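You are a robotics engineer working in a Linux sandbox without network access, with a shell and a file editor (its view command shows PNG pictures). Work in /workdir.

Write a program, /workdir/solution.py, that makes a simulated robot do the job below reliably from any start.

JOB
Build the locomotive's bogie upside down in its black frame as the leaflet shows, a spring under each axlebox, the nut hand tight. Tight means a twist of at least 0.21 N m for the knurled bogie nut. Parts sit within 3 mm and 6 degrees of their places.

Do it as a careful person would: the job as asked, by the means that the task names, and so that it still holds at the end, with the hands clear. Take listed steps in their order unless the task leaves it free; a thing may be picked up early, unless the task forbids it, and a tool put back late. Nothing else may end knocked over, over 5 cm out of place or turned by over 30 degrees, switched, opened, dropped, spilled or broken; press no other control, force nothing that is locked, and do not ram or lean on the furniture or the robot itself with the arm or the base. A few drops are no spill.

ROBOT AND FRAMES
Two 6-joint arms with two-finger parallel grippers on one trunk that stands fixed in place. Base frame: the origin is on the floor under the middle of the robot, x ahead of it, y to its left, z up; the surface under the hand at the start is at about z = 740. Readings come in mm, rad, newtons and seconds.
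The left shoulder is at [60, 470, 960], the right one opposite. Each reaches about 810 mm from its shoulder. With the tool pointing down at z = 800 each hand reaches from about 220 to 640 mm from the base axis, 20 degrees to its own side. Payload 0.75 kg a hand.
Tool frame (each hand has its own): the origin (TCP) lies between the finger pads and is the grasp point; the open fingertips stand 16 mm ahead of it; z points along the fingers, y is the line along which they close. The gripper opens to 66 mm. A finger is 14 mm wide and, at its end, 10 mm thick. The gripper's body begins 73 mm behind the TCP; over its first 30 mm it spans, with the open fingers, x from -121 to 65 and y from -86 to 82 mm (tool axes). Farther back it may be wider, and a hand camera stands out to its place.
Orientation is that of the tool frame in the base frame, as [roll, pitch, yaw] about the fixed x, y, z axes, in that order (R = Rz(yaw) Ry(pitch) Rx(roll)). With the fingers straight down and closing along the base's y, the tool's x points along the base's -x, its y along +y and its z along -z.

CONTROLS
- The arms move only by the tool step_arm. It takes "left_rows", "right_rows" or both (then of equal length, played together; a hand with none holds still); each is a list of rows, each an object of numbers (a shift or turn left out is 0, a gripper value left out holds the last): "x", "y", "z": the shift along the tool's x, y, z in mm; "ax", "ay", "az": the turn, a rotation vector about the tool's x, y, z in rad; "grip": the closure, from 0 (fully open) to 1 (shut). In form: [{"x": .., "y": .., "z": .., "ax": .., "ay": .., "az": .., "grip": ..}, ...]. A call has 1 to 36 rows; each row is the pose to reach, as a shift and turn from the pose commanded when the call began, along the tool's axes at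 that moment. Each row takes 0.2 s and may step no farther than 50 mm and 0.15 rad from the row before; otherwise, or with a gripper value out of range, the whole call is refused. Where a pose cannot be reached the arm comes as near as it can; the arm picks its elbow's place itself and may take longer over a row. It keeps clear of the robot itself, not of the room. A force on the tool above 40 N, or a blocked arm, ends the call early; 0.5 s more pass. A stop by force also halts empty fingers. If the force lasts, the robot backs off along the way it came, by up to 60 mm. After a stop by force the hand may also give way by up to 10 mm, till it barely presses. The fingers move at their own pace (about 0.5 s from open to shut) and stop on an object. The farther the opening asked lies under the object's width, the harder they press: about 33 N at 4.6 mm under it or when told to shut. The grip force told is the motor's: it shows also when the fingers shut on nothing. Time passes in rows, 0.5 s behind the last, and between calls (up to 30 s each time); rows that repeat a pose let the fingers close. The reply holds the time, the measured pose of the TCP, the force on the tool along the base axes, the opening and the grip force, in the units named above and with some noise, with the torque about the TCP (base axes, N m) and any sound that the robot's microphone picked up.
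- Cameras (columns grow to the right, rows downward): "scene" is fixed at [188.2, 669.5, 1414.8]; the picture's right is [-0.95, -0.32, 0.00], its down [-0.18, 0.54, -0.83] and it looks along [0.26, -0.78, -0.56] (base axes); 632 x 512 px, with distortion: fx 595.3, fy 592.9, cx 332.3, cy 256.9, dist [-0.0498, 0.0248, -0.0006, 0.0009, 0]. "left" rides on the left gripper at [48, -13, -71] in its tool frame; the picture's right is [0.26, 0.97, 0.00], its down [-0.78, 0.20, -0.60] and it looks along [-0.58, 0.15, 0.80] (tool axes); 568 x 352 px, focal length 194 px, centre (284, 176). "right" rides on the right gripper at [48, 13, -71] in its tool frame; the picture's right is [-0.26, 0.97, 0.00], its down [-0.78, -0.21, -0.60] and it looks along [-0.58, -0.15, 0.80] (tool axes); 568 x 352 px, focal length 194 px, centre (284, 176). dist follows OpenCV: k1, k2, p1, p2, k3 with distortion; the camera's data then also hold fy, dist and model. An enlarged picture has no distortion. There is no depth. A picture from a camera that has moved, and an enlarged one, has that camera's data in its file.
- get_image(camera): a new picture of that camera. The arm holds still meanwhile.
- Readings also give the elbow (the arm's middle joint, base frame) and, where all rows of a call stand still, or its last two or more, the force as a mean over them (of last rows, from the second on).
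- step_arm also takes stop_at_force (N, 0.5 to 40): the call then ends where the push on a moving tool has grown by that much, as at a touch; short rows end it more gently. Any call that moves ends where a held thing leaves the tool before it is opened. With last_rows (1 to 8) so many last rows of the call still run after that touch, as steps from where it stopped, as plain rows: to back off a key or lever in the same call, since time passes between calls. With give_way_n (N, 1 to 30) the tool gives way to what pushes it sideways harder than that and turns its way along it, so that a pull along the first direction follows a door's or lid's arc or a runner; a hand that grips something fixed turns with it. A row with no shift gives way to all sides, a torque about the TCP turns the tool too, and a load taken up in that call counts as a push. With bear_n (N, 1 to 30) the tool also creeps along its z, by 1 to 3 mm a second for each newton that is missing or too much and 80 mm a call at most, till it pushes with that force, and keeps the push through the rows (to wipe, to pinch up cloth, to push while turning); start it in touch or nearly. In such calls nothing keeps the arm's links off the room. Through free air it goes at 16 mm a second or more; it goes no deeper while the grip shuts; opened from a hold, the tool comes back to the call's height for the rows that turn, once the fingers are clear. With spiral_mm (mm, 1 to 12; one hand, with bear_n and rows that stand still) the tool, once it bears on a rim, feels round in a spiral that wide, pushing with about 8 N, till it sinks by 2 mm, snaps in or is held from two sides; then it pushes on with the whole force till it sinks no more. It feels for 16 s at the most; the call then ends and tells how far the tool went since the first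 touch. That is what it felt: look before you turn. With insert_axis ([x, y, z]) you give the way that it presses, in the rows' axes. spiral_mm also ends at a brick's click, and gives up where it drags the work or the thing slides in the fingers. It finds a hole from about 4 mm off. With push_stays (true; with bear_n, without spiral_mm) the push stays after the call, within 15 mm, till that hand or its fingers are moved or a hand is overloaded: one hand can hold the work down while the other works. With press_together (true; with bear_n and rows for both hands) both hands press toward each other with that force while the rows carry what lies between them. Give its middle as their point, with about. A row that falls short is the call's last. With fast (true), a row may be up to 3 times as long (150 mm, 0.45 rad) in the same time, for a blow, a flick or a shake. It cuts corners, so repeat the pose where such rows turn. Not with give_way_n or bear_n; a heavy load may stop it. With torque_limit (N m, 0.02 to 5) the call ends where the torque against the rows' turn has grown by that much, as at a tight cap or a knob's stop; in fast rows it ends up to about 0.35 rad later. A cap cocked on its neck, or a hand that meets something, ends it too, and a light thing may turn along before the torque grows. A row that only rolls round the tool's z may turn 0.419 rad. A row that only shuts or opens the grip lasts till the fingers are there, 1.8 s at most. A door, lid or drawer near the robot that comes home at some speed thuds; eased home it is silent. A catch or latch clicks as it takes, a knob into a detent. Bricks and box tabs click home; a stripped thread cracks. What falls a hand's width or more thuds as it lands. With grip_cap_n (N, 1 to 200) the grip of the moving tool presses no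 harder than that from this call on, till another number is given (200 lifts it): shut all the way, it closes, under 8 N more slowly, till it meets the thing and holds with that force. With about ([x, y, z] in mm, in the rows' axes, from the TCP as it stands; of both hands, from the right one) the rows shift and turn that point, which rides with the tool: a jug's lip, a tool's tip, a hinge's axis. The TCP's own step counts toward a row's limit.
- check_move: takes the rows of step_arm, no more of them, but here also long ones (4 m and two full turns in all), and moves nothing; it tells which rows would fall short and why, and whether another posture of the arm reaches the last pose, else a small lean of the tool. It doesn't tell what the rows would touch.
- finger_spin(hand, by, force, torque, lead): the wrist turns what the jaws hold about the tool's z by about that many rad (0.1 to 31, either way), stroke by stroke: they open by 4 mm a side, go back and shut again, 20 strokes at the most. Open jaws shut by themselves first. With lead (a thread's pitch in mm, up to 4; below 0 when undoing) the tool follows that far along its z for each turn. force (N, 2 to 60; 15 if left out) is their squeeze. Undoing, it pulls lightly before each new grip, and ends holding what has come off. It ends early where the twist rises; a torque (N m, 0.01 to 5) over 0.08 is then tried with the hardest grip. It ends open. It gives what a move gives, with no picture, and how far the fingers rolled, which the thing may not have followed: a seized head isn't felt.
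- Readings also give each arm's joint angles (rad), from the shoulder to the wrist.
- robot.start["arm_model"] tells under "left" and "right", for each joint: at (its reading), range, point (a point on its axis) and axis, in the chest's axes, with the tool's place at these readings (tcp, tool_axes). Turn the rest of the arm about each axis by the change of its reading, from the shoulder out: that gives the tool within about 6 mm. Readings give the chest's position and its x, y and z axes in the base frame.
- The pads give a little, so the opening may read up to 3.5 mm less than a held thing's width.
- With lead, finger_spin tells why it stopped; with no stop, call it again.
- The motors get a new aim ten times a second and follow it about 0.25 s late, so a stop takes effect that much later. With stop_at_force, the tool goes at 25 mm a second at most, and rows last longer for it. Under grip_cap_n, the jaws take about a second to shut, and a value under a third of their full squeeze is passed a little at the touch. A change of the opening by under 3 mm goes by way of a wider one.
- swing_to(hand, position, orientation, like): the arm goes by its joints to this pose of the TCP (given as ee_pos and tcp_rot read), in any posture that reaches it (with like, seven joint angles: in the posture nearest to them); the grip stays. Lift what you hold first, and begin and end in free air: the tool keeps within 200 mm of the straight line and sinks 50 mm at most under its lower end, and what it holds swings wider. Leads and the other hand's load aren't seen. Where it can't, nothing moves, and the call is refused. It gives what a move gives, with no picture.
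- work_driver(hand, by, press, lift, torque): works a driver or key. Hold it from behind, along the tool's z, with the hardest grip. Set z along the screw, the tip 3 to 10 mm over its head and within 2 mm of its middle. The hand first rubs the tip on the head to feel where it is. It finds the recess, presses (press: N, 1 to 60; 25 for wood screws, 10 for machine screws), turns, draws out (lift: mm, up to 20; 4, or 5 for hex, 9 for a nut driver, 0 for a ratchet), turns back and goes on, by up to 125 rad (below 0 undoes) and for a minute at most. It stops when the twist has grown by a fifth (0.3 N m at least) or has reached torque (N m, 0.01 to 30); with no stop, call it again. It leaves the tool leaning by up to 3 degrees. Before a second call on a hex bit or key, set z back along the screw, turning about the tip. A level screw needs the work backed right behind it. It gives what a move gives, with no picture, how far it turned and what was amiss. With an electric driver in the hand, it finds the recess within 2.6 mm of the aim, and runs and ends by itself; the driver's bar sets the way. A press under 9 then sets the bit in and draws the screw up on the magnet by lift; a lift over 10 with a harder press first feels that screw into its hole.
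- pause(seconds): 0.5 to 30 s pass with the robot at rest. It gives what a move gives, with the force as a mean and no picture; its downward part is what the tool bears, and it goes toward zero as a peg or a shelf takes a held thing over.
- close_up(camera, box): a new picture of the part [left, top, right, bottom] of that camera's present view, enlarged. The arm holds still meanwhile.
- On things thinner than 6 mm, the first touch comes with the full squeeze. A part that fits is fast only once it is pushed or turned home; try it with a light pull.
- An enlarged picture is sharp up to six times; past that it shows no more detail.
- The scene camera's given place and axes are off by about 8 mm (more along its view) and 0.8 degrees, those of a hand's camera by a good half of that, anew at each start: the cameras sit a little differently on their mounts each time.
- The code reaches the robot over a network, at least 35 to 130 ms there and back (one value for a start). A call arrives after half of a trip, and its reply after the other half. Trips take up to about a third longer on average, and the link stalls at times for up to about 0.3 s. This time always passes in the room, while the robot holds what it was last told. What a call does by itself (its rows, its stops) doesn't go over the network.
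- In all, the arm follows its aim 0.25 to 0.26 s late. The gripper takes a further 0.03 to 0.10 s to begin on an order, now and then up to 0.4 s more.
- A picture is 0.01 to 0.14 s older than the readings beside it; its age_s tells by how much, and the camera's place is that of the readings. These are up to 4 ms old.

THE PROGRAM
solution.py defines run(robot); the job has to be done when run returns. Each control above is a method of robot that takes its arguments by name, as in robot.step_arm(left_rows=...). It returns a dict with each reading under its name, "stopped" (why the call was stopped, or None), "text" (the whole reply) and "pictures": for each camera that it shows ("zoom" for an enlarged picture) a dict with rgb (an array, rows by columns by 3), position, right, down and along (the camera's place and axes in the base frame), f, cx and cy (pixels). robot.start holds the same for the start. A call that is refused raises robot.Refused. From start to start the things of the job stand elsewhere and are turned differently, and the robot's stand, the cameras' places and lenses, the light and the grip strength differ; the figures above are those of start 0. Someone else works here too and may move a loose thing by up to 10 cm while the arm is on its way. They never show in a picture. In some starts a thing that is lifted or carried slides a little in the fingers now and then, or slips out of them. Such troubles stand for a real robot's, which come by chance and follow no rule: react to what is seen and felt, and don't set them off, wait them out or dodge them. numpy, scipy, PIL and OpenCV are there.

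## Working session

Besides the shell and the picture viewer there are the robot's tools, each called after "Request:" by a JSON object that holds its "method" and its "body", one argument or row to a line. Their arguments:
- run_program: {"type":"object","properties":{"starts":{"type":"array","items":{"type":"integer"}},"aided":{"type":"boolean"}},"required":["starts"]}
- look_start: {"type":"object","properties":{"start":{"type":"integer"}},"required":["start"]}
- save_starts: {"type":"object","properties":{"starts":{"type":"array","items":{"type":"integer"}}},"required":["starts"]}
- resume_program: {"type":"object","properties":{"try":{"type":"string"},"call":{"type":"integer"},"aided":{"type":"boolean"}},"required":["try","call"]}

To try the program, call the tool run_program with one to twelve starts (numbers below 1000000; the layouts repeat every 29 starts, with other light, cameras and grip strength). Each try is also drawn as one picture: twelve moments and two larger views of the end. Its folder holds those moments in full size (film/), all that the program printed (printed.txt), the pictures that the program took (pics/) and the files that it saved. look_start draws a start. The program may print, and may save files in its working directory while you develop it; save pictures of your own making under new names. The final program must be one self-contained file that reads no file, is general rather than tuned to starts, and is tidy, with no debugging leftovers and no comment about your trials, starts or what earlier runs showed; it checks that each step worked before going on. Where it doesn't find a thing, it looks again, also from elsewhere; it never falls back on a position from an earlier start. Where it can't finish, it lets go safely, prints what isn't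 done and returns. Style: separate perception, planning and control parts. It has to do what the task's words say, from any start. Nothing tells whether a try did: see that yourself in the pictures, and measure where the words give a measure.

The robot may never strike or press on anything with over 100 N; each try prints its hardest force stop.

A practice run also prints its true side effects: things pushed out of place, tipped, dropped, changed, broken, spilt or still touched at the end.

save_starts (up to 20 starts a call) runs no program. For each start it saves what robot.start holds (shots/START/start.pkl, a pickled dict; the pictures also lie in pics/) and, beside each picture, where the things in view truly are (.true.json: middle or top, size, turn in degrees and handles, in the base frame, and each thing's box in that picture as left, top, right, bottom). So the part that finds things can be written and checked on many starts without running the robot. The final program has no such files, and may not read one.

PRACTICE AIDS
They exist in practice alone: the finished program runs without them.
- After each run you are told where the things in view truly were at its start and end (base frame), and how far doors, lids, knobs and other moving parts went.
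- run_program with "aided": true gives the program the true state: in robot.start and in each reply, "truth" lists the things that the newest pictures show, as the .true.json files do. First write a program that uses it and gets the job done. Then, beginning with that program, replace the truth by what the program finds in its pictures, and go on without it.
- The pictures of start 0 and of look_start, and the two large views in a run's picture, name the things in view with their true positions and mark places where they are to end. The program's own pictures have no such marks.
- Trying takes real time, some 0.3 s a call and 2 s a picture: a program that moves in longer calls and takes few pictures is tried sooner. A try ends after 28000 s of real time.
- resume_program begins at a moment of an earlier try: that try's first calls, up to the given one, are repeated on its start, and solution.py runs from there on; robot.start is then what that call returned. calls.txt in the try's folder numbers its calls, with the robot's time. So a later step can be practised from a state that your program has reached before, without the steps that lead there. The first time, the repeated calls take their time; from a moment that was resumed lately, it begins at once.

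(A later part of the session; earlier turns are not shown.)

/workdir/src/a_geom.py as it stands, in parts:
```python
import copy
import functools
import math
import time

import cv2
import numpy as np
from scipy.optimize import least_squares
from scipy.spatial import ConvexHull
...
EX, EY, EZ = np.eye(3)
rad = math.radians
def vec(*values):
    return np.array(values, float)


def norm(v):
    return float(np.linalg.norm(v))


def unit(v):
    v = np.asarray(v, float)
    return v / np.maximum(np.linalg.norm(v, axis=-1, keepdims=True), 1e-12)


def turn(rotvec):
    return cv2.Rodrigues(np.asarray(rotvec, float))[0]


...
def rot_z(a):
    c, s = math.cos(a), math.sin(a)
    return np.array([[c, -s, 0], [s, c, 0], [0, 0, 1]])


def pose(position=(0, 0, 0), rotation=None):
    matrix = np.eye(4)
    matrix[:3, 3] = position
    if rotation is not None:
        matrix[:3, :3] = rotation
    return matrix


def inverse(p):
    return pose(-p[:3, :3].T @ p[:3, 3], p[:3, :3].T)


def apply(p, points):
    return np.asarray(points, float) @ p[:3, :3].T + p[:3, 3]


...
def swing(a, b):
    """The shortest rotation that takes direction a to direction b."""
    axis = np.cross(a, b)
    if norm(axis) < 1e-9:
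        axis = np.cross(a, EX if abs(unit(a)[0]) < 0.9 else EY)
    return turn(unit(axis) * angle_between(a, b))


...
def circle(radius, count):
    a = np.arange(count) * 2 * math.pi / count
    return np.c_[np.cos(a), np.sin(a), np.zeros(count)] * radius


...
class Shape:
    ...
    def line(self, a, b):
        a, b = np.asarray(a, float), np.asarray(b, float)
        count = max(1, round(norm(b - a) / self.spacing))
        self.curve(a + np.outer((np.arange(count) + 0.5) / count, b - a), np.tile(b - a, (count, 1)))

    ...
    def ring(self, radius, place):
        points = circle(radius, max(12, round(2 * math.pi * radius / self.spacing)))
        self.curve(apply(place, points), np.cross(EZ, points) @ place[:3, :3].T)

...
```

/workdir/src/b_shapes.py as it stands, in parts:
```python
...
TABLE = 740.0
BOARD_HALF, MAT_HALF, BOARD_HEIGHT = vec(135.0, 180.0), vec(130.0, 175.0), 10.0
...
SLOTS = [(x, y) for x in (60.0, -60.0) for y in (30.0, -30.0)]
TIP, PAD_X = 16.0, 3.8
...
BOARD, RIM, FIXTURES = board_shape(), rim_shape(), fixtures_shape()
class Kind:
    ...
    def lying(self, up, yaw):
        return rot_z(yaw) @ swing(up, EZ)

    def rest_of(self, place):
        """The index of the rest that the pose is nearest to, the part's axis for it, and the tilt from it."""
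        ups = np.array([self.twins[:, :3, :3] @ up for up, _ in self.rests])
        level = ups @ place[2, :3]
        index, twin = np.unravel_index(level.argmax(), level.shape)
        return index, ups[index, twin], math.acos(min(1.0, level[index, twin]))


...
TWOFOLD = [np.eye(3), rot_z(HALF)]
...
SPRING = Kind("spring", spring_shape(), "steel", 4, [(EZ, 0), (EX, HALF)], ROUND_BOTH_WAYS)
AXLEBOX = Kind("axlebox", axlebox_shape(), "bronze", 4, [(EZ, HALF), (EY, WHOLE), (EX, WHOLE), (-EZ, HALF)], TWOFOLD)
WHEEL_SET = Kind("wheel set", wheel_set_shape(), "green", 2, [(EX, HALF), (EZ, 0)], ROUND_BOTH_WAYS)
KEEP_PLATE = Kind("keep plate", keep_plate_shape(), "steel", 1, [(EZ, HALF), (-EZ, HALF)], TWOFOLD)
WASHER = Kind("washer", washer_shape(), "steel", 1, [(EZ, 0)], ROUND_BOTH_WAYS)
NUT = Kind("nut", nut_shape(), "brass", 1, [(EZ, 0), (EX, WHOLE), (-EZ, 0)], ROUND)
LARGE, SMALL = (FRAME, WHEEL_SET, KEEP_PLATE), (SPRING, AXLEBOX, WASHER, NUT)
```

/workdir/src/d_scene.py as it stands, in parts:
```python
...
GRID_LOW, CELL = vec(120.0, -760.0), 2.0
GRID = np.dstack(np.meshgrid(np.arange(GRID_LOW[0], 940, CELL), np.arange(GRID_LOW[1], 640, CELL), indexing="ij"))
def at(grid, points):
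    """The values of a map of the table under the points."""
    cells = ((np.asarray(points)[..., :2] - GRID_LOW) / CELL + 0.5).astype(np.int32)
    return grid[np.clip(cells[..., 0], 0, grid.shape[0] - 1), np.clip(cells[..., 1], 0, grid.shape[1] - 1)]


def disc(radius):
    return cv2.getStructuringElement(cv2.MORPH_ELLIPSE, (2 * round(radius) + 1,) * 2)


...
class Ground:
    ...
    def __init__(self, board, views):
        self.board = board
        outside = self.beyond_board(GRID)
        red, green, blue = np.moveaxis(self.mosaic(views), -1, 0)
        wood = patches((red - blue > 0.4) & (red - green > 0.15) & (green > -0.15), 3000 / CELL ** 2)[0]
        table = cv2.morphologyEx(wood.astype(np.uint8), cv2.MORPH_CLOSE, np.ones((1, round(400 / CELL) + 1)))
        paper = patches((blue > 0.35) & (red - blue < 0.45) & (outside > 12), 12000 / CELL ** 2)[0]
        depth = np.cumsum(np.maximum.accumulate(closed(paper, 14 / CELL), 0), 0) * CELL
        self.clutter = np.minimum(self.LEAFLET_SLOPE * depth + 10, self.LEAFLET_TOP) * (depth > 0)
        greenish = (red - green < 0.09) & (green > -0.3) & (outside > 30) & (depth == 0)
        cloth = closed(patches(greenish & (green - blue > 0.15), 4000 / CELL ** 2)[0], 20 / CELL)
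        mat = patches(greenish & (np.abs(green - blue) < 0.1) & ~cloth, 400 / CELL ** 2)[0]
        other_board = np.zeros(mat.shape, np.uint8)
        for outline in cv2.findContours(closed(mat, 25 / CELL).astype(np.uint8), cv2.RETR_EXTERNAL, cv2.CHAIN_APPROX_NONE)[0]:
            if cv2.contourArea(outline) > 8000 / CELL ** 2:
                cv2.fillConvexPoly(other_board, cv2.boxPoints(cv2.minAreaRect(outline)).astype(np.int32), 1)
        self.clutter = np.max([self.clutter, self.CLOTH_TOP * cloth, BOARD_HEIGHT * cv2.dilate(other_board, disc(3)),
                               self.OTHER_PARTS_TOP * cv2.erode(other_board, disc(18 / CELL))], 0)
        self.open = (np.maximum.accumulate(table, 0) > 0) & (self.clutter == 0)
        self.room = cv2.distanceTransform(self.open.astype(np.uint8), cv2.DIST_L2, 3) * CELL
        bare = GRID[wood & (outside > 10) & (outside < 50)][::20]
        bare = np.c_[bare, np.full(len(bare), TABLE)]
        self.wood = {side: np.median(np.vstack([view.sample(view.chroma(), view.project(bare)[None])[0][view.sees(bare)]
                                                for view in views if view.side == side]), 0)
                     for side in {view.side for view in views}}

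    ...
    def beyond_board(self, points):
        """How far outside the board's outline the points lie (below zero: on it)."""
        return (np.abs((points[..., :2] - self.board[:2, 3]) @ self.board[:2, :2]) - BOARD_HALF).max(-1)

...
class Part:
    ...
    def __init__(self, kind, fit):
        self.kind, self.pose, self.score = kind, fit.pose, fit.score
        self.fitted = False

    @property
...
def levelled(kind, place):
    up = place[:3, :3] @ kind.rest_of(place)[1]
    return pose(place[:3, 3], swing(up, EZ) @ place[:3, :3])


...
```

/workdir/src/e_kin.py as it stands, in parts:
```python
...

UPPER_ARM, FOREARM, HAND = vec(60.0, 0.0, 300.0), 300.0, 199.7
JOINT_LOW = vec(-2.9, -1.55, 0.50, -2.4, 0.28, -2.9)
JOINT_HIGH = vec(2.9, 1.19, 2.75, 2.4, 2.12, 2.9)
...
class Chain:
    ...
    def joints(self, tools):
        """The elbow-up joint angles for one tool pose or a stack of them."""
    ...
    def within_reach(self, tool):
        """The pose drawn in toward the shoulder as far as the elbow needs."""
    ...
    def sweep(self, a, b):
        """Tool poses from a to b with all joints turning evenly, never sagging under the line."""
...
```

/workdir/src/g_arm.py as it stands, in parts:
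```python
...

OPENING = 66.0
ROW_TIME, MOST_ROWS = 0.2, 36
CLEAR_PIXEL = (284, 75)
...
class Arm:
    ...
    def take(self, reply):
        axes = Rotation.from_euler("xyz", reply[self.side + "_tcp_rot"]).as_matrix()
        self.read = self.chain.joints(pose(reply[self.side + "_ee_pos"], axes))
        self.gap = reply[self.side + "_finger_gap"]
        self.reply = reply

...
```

```bash
cd /workdir; cat > src/f_room.py <<'EOF'

# ======================================================================================
# Planning: room for the hand
# ======================================================================================

FAR = 10.0
HAND_BOXES = [((-120, -28, -150), (-56, 28, -92)), ((-56, -14, -140), (-30, 14, -116)), ((26, -24, -102), (67, 24, -72)),
              ((-29, -84, -115), (29, 84, -74)), ((-40, -40, -215), (32, 40, -115))]


def skin_of(low, high, spacing):
    """Points all over the faces of a box."""
    axes = [np.linspace(a, b, 2 + int((b - a) / spacing)) for a, b in zip(low, high)]
    points = np.stack(np.meshgrid(*axes), -1).reshape(-1, 3)
    return points[(np.isclose(points, low) | np.isclose(points, high)).any(1)]


def hand_skin():
    """Points on the shut hand; for each, the way it goes as the hand opens and the extra room it needs."""
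    pad = [skin_of((-7, 0, z), (7, 10, z), 4.9) for z in (16, 12, 8, 3, -3, -9, -16, -24, -34)]
    pad = [ring[(np.abs(ring[:, 0]) > 6) | (np.abs(ring[:, 1] - 5) > 4)] for ring in pad]
    blade = [skin_of((x0, y0, z), (x1, y1, z), 16) for z, x0, x1, y0, y1 in (
        (-8, -10, 13.5, 2.4, 12.6), (-16, -12.7, 15, 3.2, 16.3), (-24, -15.6, 16.7, 4, 19.9), (-32, -18.5, 18.2, 4.9, 23.5),
        (-40, -21.3, 19.8, 5.7, 27), (-50, -25, 28, 6.5, 32), (-62, -27, 24, 6.5, 32))]
    groups = [(np.vstack(points) * (1, side, 1), side, room) for points, room in ((pad, 0), (blade, -2)) for side in (1, -1)]
    groups += [(skin_of(low, high, 15 if high[2] > -100 else 30), 0, 3) for low, high in HAND_BOXES]
    return tuple(np.concatenate(column) for column in zip(*[
        (points, np.full(len(points), side), np.full(len(points), room)) for points, side, room in groups]))


SKIN, SKIN_SIDE, SKIN_ROOM = hand_skin()
OUTERMOST = np.r_[np.flatnonzero((SKIN[:, 2] == TIP) & (np.abs(SKIN[:, 0]) > 6) & (np.abs(np.abs(SKIN[:, 1]) - 5) > 4)),
                  np.flatnonzero(SKIN_SIDE == 0)[ConvexHull(SKIN[SKIN_SIDE == 0]).vertices]]


def hand_points(tools, gaps, which=slice(None)):
    """The skin of the hand at each of the poses and openings, as [pose, point, axis]."""
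    spread_by = (tools[:, :3, 1] * np.reshape(gaps, (-1, 1)) / 2)[:, None] * SKIN_SIDE[which, None]
    return SKIN[which] @ tools[:, :3, :3].transpose(0, 2, 1) + tools[:, None, :3, 3] + spread_by


@functools.lru_cache(maxsize=None)
def field_of(shape):
    """The distances from the shape, up to FAR, on a grid: its corner, its cell and its values."""
    cell, low = 0.75 if shape.radius < 30 else 1.5, shape.low - FAR
    values = np.full(((shape.high + FAR - low) / cell).astype(int) + 3, FAR, np.float32)
    for hull, planes in zip(shape.hulls, shape.planes):
        block = tuple(slice(int(a / cell), int(b / cell) + 2) for a, b in zip(hull.min(0) - shape.low, hull.max(0) + FAR - low))
        x, y, z = (axis * cell + corner for axis, corner in zip(np.ogrid[block], low))
        height = functools.reduce(np.maximum, (a * x + b * y + c * z + d for a, b, c, d in planes))
        values[block] = np.minimum(values[block], height)
    return low, cell, values


def raised(tools, height):
    tools = np.array(tools)
    tools[..., 2, 3] += height
    return tools


def backed(tools, distance):
    return tools @ pose(-distance * EZ)


class Room:
    """The ground and the bodies (shape, pose) that the hand has to keep clear of."""

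    TRAVEL_MARGIN, TRAVEL_SLOPE = 14.0, 0.7

    def __init__(self, ground, bodies):
        self.ground, self.bodies = ground, [(FIXTURES, ground.board)] + bodies

    def distances(self, points):
        """Each point's distance from the bodies, the board's sides and the clutter, up to FAR."""
        gaps = np.minimum(points[:, 2] - at(self.ground.canopy, points), FAR)
        low = np.flatnonzero(points[:, 2] < TABLE + BOARD_HEIGHT)
        gaps[low] = np.minimum(gaps[low], self.ground.beyond_board(points[low]))
        low = np.flatnonzero(points[:, 2] < TABLE + 130)
        x, y, z = points[low].T
        for shape, place in self.bodies:
            box = apply(place, shape.box_corners)
            (x0, y0, _), (x1, y1, z1) = box.min(0) - FAR, box.max(0) + FAR
            near = low[(x > x0) & (x < x1) & (y > y0) & (y < y1) & (z < z1)]
            if len(near):
                corner, cell, values = field_of(shape)
                cells = (apply(inverse(place), points[near]) - corner) / cell
                gaps[near] = np.minimum(gaps[near], map_coordinates(values, cells.T, order=1, cval=FAR))
        return gaps

    def clearance(self, tools, gaps, which=slice(None)):
        """How far the hand stays from everything but the ground under it, for each pose and opening."""
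        points = hand_points(tools, gaps, which)
        return (self.distances(points.reshape(-1, 3)).reshape(len(tools), -1) - SKIN_ROOM[which]).min(1)

    def height(self, tools, gaps):
        """How high the hand stands over the table or the board."""
        points = hand_points(tools, gaps, OUTERMOST)
        return (points[..., 2] - self.ground.level(points) - SKIN_ROOM[OUTERMOST]).min(1)

    @functools.cached_property
    def tops(self):
        """A map of the bodies' heights (zero where there is none)."""
        tops = np.zeros(GRID.shape[:2], np.float32)
        hulls = [apply(place, hull) for shape, place in self.bodies for hull in shape.hulls]
        for hull in sorted(hulls, key=lambda hull: hull[:, 2].max()):
            cells = ((hull[:, 1::-1] - GRID_LOW[::-1]) / CELL).round().astype(np.int32)
            cv2.fillConvexPoly(tops, cv2.convexHull(cells), float(hull[:, 2].max()))
        return tops

    @functools.cached_property
    def ceiling(self):
        """A map of the least height to travel at."""
        tops = np.maximum(np.maximum(self.tops, self.ground.canopy), TABLE + 28).astype(np.float32)
        return cv2.dilate(tops, disc(self.TRAVEL_MARGIN / CELL)) + self.TRAVEL_MARGIN

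    @functools.cached_property
    def free(self):
        """A map of the distance to the nearest thing or edge."""
        bare = self.ground.open & (self.tops == 0) & (np.abs(self.ground.outside) > CELL)
        return cv2.distanceTransform(bare.astype(np.uint8), cv2.DIST_L2, 3) * CELL

    def lack(self, tools, gap, load=None):
        """By how much each pose is too low to travel at; load holds points in the tool's axes."""
        points = hand_points(tools, gap)
        if load is not None:
            points = np.concatenate([points, load @ tools[:, :3, :3].transpose(0, 2, 1) + tools[:, None, :3, 3]], 1)
        return (at(self.ceiling, points) - points[..., 2]).max(1)

    def route(self, chain, start, goal, gap, load=None):
        """Poses from the start up, over all that stands in the way and down to the goal."""
        way = np.array([start] + chain.sweep(start, goal))
        along = np.cumsum(np.r_[0, np.linalg.norm(np.diff(way[:, :2, 3], axis=0), axis=1)])
        lifted = way
        for _ in range(2):
            least = lifted[:, 2, 3] + self.lack(lifted, gap, load)
            heights = (least - self.TRAVEL_SLOPE * np.abs(along[:, None] - along)).max(1)
            heights = np.maximum(heights, lifted[:, 2, 3])
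            lifted = np.array([chain.within_reach(tool) for tool in raised(way, heights - way[:, 2, 3])])
        return line(start, lifted[0]) + list(lifted[1:]) + line(lifted[-1], goal)
EOF
cat > src/f_task.py <<'EOF'

# ======================================================================================
# Planning: how to take a part, and where to put it
# ======================================================================================

def contacts(a, b, across=(0 * EX,)):
    return np.vstack([np.linspace(a, b, 11) + shift for shift in across])


def holds_of(kind):
    """The ways to pinch the kind: middle, closing axis, width, where the pads touch it (from the
    middle), the share of that to be covered, the depths in the hand to try, and a cost."""
    end_ring = circle(1.0, 12)
    if kind is SPRING:
        return [(0 * EZ, EY, 11.7, contacts(-6.5 * EZ, 6.5 * EZ), 0.6, (10, 11.5, 13, 14, 15), 0),
                (0 * EZ, EZ, 14.0, 5 * end_ring, 0.6, (10, 12, 14), 0.3)]
    if kind is AXLEBOX:
        upright = (-10 * EZ, 10 * EZ)
        return [(0 * EZ, EY, 18.6, contacts(*upright, (-5 * EX, 0 * EX, 5 * EX)), 0.5, (8, 11, 14, 17), 0),
                (0 * EZ, EX, 30.0, contacts(*upright, (-8 * EY, 8 * EY)), 0.25, (7, 10, 13, 16), 0.3)] + [
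                (0 * EZ, side * EZ, 22.0, contacts(-8 * EY, 8 * EY, (-7 * EX, 7 * EX)), 0.3, (9, 12), 1.5) for side in (1, -1)]
    if kind is WASHER:
        return [(0 * EZ, EY, 22.6, contacts(-1.5 * EZ, 1.5 * EZ), 0.9, (11, 12.3, 13.6, 14.6), 0)]
    if kind is NUT:
        return [(3 * EZ, EY, 27.8, contacts(-5.5 * EZ, 5.5 * EZ), 0.85, (5, 8, 10, 12, 14), 0)] + [
            (0 * EZ, side * EZ, 18.0, 7 * end_ring, 0.5, (6, 9, 12), 0.3) for side in (1, -1)]
    if kind is WHEEL_SET:
        return [(z * EZ, EY, 13.0, contacts(-4 * EZ, 4 * EZ), 0.6, (6,), 0.06 * abs(z)) for z in (0, 7)] + [
            (vec(31, 0, 47.5), side * EZ, 11.0, contacts(-4 * EX, 4 * EX), 0.6, (2,), 3.0) for side in (1, -1)]
    if kind is KEEP_PLATE:
        return [(y * EY, EX, 44.0, contacts(-3.5 * EZ, 3.5 * EZ), 0.9, (8, 10.5, 13), 0.04 * abs(y)) for y in (0, 8, -8)] + [
            (vec(x, 30, -2.3), side * EY, 12.0, contacts(-4 * EX, 4 * EX), 0.6, (9, 12), 1 + 0.02 * abs(x))
            for x in (-45, -35, 35, 45) for side in (1, -1)]
    return [(30 * EY + 42 * EZ + x * EX, side * EY, 11.8, contacts(-4 * EZ, 4 * EZ), 0.6, (4,), 0)
            for x in (-20, 20) for side in (1, -1)]


@functools.lru_cache(maxsize=None)
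def grasps_of(kind):
    """All grasps of the kind: the tool's poses in the part's axes, the widths and the costs."""
    tools, widths, costs = [], [], []
    for middle, closing, width, touched, wanted, depths, cost in holds_of(kind):
        first = unit(np.cross(closing, EX if abs(closing[0]) < 0.5 else EY))
        for angle in np.radians(np.arange(0, 360, 7.5)):
            along = turn(angle * closing) @ first
            axes = np.c_[np.cross(closing, along), closing, along]
            for aside, depth in itertools.product((0, 2.5, -2.5) if kind in SMALL else (0,), depths):
                x, _, z = (touched @ axes + (aside, 0, depth)).T
                covered = np.clip(np.minimum(7 - np.abs(x), TIP - z) / 4, 0, 1).mean() / wanted
                if covered > 0.2:
                    tools.append(pose(middle - axes @ (aside, 0, depth), axes))
                    widths.append(width)
                    costs.append(cost + 0.06 * abs(aside) + 0.01 * depth + 3 * max(0.0, 1 - covered) ** 2)
    tools = (kind.twins[:, None] @ np.array(tools)).reshape(-1, 4, 4)
    distinct = np.unique(tools[:, :3].reshape(-1, 12).round(2) + 0.0, axis=0, return_index=True)[1]
    return tools[distinct], np.take(widths, distinct, mode="wrap"), np.take(costs, distinct, mode="wrap")


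def squared(kind, place):
    """The same pose, a round part being spun so that its y axis lies level."""
    if len(kind.twins) == len(TWOFOLD):
        return place
    axis = place[:3, 2]
    level = unit(np.cross(axis, EZ if abs(axis[2]) < 0.999 else EX))
    return pose(place[:3, 3], np.c_[np.cross(level, axis), level, axis])


def aligned(kind, place, like):
    """The same pose, as the twin that is turned least from the other pose."""
    twins = place @ kind.twins
    place = twins[np.einsum("nij,ij->n", twins[:, :3, :3], like[:3, :3]).argmax()]
    if len(kind.twins) == len(TWOFOLD):
        return place
    return pose(place[:3, 3], swing(like[:3, 2], place[:3, 2]) @ like[:3, :3])


def stances(kind, rest):
    """The part's orientations in that rest, but for turns about the vertical."""
    turned = pose(rotation=kind.lying(kind.rests[rest][0], 0)) @ kind.twins
    return turned[np.unique(turned[:, 2, :3].round(3) + 0.0, axis=0, return_index=True)[1]]


def lean_of(tools):
    return np.arccos(np.clip(-tools[..., 2, 2], -1, 1))


def posture_cost(chain, tools):
    q = chain.joints(tools)
    slack = np.minimum(q - JOINT_LOW, JOINT_HIGH - q).min(-1)
    wrist = tools[..., :2, 3] - HAND * tools[..., :2, 2]
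    possible = (slack > 0.02) & (np.linalg.norm(wrist, axis=-1) > 235) & (wrist[..., 0] > 190)
    cost = 1.5 * lean_of(tools) ** 2 + 3 * np.maximum(0.15 - slack, 0) + 0.02 * np.abs(q[..., 5]) + 0.15 * q[..., 3] ** 2
    return np.where(possible, cost, np.inf)


def crowding(clearance):
    return np.where(clearance > 1.0, 6 / np.maximum(clearance, 1.0) ** 2 - 6 / FAR ** 2, np.inf)


class Seat:
    """A place in the frame: a part's pose there, and how far above it the part first meets the frame
    (clear) and first has to be in line (entry), and is let go (drop)."""

    def __init__(self, kind, position, clear, entry, drop=0.0):
        self.kind, self.position, self.clear, self.entry, self.drop = kind, vec(*position), clear, entry, drop
        self.yaws = {AXLEBOX: (0, 180), KEEP_PLATE: (0, 180), WHEEL_SET: (90, 270)}.get(kind, range(0, 360, 15))
        self.pose = pose(position, kind.lying(kind.rests[0][0], rad(self.yaws[0])))
        self.part = None


def seats_in_order():
    return ([Seat(SPRING, (x, y, 21), 38, 7) for x, y in SLOTS] + [Seat(AXLEBOX, (x, y, 39), 24, 24) for x, y in SLOTS]
            + [Seat(WHEEL_SET, (x, 0, 43.6), 48, 12) for x in (60, -60)]
            + [Seat(KEEP_PLATE, (0, 0, 56), 31, 26), Seat(WASHER, (0, 0, 62), 18, 18, 4.5), Seat(NUT, (0, 0, 73), 14, 14, 10)])


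class Move:
    """One pick and place: the tool's pose in the part's axes, and the part's pose where it is let go."""

    def __init__(self, arm, part, start, grasp, width, openings, goal, seat, cost):
        self.arm, self.part, self.start, self.grasp, self.width = arm, part, start, grasp, width
        self.opening, self.release = openings
        self.goal, self.seat, self.cost = goal, seat, cost

    @property
    def pick(self):
        return self.start @ self.grasp


APPROACH, MOST_LEAN = 18.0, rad(53)


def hover_over(kind, tools):
    return raised(backed(tools, APPROACH), 24 if kind in SMALL else 50)


class Planner:
    """Chooses arm, grasp and placing for the parts, with a stop on the way where one move won't do."""

    STOP_COST, GOOD_COST = 1.2, 2.2

    def __init__(self, stock, left, right):
        self.stock, self.left, self.right = stock, left, right

    def picks(self, arm, part, start, room):
        """The grasps that the arm reaches above the ground, with their widths and first costs."""
        grasps, widths, costs = grasps_of(part.kind)
        down = grasps[:, :3, 2] @ start[2, :3] < -math.cos(MOST_LEAN)
        grasps, widths, costs = grasps[down], widths[down], costs[down]
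        height = room.height(start @ grasps, widths + 8)
        costs = costs + posture_cost(arm.chain, start @ grasps) + 0.2 * np.maximum(3 - height, 0)
        for failed in part.failed_picks:
            costs = costs + 1.5 * (np.einsum("nij,ij->n", (start @ grasps)[:, :3, :3], failed[:3, :3]) > 2.9)
        keep = np.isfinite(costs) & (height > 0.4)
        return grasps[keep], widths[keep], costs[keep]

    def taking(self, arm, kind, tools, widths, room, others):
        """The cost of what stands near each pick, and the opening that leaves most room."""
        openings = np.minimum(widths[:, None] + 2 * vec(7, 4.5, 3, 2), OPENING)
        clear = np.array([room.clearance(tools, gaps, SKIN_SIDE != 0) for gaps in openings.T])
        opening = openings[np.arange(len(tools)), (clear + 0.05 * openings.T).argmax(0)]
        clear, hover = clear.max(0), hover_over(kind, tools)
        good = np.flatnonzero(clear > 1.0)
        if len(good):
            way = [(room, tools, opening), (room, backed(tools, APPROACH / 2), opening), (room, backed(tools, APPROACH), opening),
                   (others, raised(tools, 12), widths)]
            clear[good] = np.min([space.clearance(poses[good], gaps[good]) for space, poses, gaps in way], 0)
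        reached = arm.chain.slack(np.array([hover, raised(tools, 25)])).min(0) > -0.08
        return np.where(reached, crowding(clear), np.inf), opening

    def leaving(self, arm, tools, widths, room, rise):
        """The cost of what stands near each placing, and the opening to let go with."""
        openings = np.minimum(widths[:, None] + 2 * vec(4.5, 2.5), OPENING)
        clear = np.array([room.clearance(tools, gaps, SKIN_SIDE != 0) for gaps in openings.T])
        choice = (clear[0] < np.minimum(clear[1], 3.0)).astype(int)
        clear = clear[choice, np.arange(len(tools))]
        good = np.flatnonzero(clear > 1.0)
        if len(good):
            clear[good] = np.min([clear[good]] + [room.clearance(raised(tools[good], up), widths[good]) for up in (0, rise / 2)], 0)
        reached = arm.chain.slack(raised(tools, rise)) > 0
        return np.where(reached, crowding(clear) + 0.3 * choice, np.inf), openings[np.arange(len(tools)), choice]

    def settings(self, kind, grasps, widths, rest, seat):
        """The ways to set the grasped part down about the origin: the grasp's index, the part's pose, a cost."""
        ways = stances(kind, rest)
        index, way = np.nonzero(lean_of(ways @ grasps[:, None]) < MOST_LEAN + rad(20))
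        places, costs = ways[way], np.zeros(len(index))
        tools = places @ grasps[index]
        if seat:
            keep = lean_of(tools) < rad(40)
            if kind is NUT:
                keep = (lean_of(tools) < rad(1)) & (np.linalg.norm(tools[:, :2, 3], axis=1) < 0.5)
            return index[keep], raised(places[keep], seat.drop), 2 * lean_of(tools[keep]) ** 2
        steep = np.flatnonzero((lean_of(tools) > rad(25)) & (np.abs(tools[:, 2, 1]) < 0.05) & (kind in SMALL))
        hinges = unit(np.cross(tools[steep, :3, 2], -EZ))
        for tilt in (rad(10), rad(20)) if len(steep) else ():
            tipped = places[steep]
            tipped[:, :3, :3] = Rotation.from_rotvec(tilt * hinges).as_matrix() @ tipped[:, :3, :3]
            index, places = np.r_[index, index[steep]], np.concatenate([places, tipped])
            costs = np.r_[costs, np.full(len(steep), 12 * tilt ** 2)]
        places = raised(places, -(places[:, 2, :3] @ kind.shape.vertices.T).min(1))
        tools = places @ grasps[index]
        lowest = (hand_points(tools, widths[index] + 9, OUTERMOST)[..., 2] - 2 * SKIN_ROOM[OUTERMOST]).min(1)
        drop = np.maximum(1.0 - lowest, 0)
        keep = (drop < 5) & (lean_of(tools) < MOST_LEAN)
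        return index[keep], raised(places, drop)[keep], (costs + 0.4 * drop)[keep]

    def best_move(self, arm, part, start, rest, sites, site_costs, seat=None, held=None, ignoring=None):
        """The cheapest move of the part from the start onto one of the sites (level poses), or None.

        Reach is reckoned for all pairs of grasp and site; the room around them only for the most
        promising ones. With held (a move under way), the grasp is given.
        """
        kind, start = part.kind, squared(part.kind, start)
        others = self.stock.room(part, ignoring)
        room = Room(others.ground, others.bodies[1:] + [(kind.shape, start)])
        grasps, widths, costs = (held.grasp[None], vec(held.width), vec(0)) if held else self.picks(arm, part, start, room)
        index, places, extra = self.settings(kind, grasps, widths, rest, seat)
        first = costs[index] + extra
        rows = np.argsort(first + 1.5 * lean_of(places @ grasps[index]) ** 2)[:120000 // max(len(sites), 1)]
        index, places = index[rows], places[rows]
        if not len(index) or not len(sites):
            return None
        tools = sites @ (places @ grasps[index])[:, None]
        total = first[rows, None] + posture_cost(arm.chain, tools) + site_costs
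        rise = seat.clear + 8 - seat.drop if seat else 25
        opening, release = np.full(len(grasps), held.opening if held else np.nan), np.full(total.shape, np.nan)
        for effort in range(60):
            known = np.where(np.isnan(release), np.inf, total)
            row = total.min(1).argmin()
            if known.min() <= total[row].min() + 0.02 * effort:
                break
            unseen = np.isnan(opening[index])
            if unseen[row]:
                order = np.argsort(np.where(unseen, total.min(1), np.inf))[:min(unseen.sum(), 160)]
                batch, more = np.unique(index[order]), np.zeros(len(grasps))
                more[batch], opening[batch] = self.taking(arm, kind, start @ grasps[batch], widths[batch], room, others)
                total += more[index, None]
            else:
                waiting = np.where(np.isnan(release) & ~unseen[:, None], total, np.inf).ravel()
                batch = np.argpartition(waiting, min(200, waiting.size - 1))[:200]
                batch = np.unravel_index(batch[np.isfinite(waiting[batch])], total.shape)
                more, release[batch] = self.leaving(arm, tools[batch], widths[index[batch[0]]], others, rise)
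                total[batch] += more
        row, site = np.unravel_index(known.argmin(), known.shape)
        if np.isinf(known[row, site]):
            return None
        chosen = index[row]
        return Move(arm, part, start, grasps[chosen], widths[chosen], (opening[chosen], release[row, site]),
                    sites[site] @ places[row], seat, known[row, site])

    def into_frame(self, part, start, seat, **options):
        sites = np.array([self.stock.frame.pose @ pose(seat.position, rot_z(rad(yaw))) for yaw in seat.yaws])
        return self.best_move(self.right, part, start, 0, sites, 0.0, seat, **options)

    def free_sites(self, arm, part, rest, away_from=None):
        """Bare level places where the arm may leave the part for the right hand, and their costs."""
        kind, room, spots = part.kind, self.stock.room(part), GRID[4::8, 4::8].reshape(-1, 2)
        reach = {a: np.linalg.norm(spots - a.chain.shoulder[:2], axis=1) for a in (arm, self.right)}
        costs = (np.maximum(reach[self.right] - 555, 0) / 50) ** 2 + (np.maximum(reach[arm] - 570, 0) / 90) ** 2
        costs += np.linalg.norm(spots - part.middle[:2], axis=1) / 500 + 30 / (at(room.ground.room, spots) + 1)
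        costs += np.maximum(330 - np.minimum(np.linalg.norm(spots, axis=1), reach[self.right]), 0) / 40
        costs += 5 * np.maximum(1 - np.linalg.norm(spots - self.stock.frame.middle[:2], axis=1) / (150 + kind.shape.radius), 0)
        for point in [part.middle] * (away_from is None) or [away_from]:
            costs += 6 * (np.linalg.norm(spots - point[:2], axis=1) < (0 if away_from is None else 90 + kind.shape.radius))
        usable = (costs < 12) & (at(room.free, spots) > 14)
        spots, costs = np.c_[spots[usable], room.ground.level(spots[usable])], costs[usable]
        outline = apply(stances(kind, rest)[0], skin_of(kind.shape.low, kind.shape.high, 14))
        turns = np.array([rot_z(rad(yaw)) for yaw in range(0, 360, 15)])
        free = at(room.free, spots[:, None, None] + outline @ turns.transpose(0, 2, 1)).min(2)
        costs = costs[:, None] + np.where(free > 7, 12 / np.maximum(free, 1), np.inf)
        sites, site_costs = [], []
        while len(sites) < 110 and np.isfinite(costs).any():
            best = costs.min(1).argmin()
            for yaw in np.flatnonzero(np.isfinite(costs[best])):
                sites.append(pose(spots[best], turns[yaw]))
                site_costs.append(costs[best, yaw])
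            costs[np.linalg.norm(spots - spots[best], axis=1) < 45] = np.inf
        return np.array(sites), np.array(site_costs)

    def onto_table(self, part, start, rest, ignoring=None, away_from=None):
        """For each arm that can, its best move of the part to a free place, where it is to lie in that rest."""
        for arm in (self.right, self.left):
            if norm(start[:2, 3] - arm.chain.shoulder[:2]) < 790:
                move = self.best_move(arm, part, start, rest, *self.free_sites(arm, part, rest, away_from), ignoring=ignoring)
                if move:
                    yield move

    def plan(self, part, seat, start=None, stops=2, ignoring=None):
        """The first move of the cheapest way into the seat with so many stops at most, and that way's cost."""
        start = part.pose if start is None else start
        best = self.into_frame(part, start, seat, ignoring=ignoring)
        best, cost = (best, best.cost) if best else (None, np.inf)
        lies = part.kind.rest_of(start)[0]
        rests = [(0, 0)] * (stops > 0) + [(rest, 1) for rest in {lies, 1 if lies else 0} if stops > 1]
        for rest, more_stops in rests:
            if cost > self.GOOD_COST + 7 * more_stops:
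                for move in self.onto_table(part, start, rest, ignoring):
                    if move.cost + self.STOP_COST < cost:
                        onward = self.plan(part, seat, levelled(part.kind, move.goal), more_stops, ignoring)[1]
                        if move.cost + self.STOP_COST + onward < cost:
                            best, cost = move, move.cost + self.STOP_COST + onward
        return best, cost

    def unblocking(self, part, seat):
        """A move that takes away a thing that keeps the hand from the part, or None."""
        near = [other for other in self.stock.loose() if other is not part and norm(other.middle - part.middle) < 200]
        for other in sorted(near, key=lambda other: norm(other.middle - part.middle) - other.kind.shape.radius)[:4]:
            if self.plan(part, seat, ignoring=other)[0]:
                moves = list(self.onto_table(other, other.pose, other.kind.rest_of(other.pose)[0], away_from=part.middle))
                if moves:
                    return min(moves, key=lambda move: move.cost)
        return None
EOF
python3 - <<'EOF'
import re
p='/workdir/src/a_geom.py'; s=open(p).read()
s=s.replace("import functools\nimport math\nimport time\n","import functools\nimport itertools\nimport math\n").replace("from scipy.optimize import","from scipy.ndimage import map_coordinates\nfrom scipy.optimize import")
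open(p,'w').write(s)
p='/workdir/src/d_scene.py'; s=open(p).read()
s=s.replace("        outside = self.beyond_board(GRID)\n","        self.outside = outside = self.beyond_board(GRID)\n")
s=s.replace("        self.open = (np.maximum","        self.canopy = cv2.dilate(np.where(self.clutter > 0, TABLE + self.clutter, 0).astype(np.float32), disc(4 / CELL))\n        self.open = (np.maximum")
s=s.replace("""        self.fitted = False
""","""        self.fitted, self.failed_picks = False, []
""")
open(p,'w').write(s)
p='/workdir/src/e_kin.py'; s=open(p).read()
s=s.replace("UPPER_ARM, FOREARM, HAND = vec(60.0, 0.0, 300.0), 300.0, 199.7\n","UPPER_ARM, FOREARM, HAND, OPENING = vec(60.0, 0.0, 300.0), 300.0, 199.7, 66.0\n")
open(p,'w').write(s)
p='/workdir/src/g_arm.py'; s=open(p).read()
s=s.replace("OPENING = 66.0\n","")
open(p,'w').write(s)
EOF
grep -n "time\." src/*.py | head
```

```text
(no output)
```

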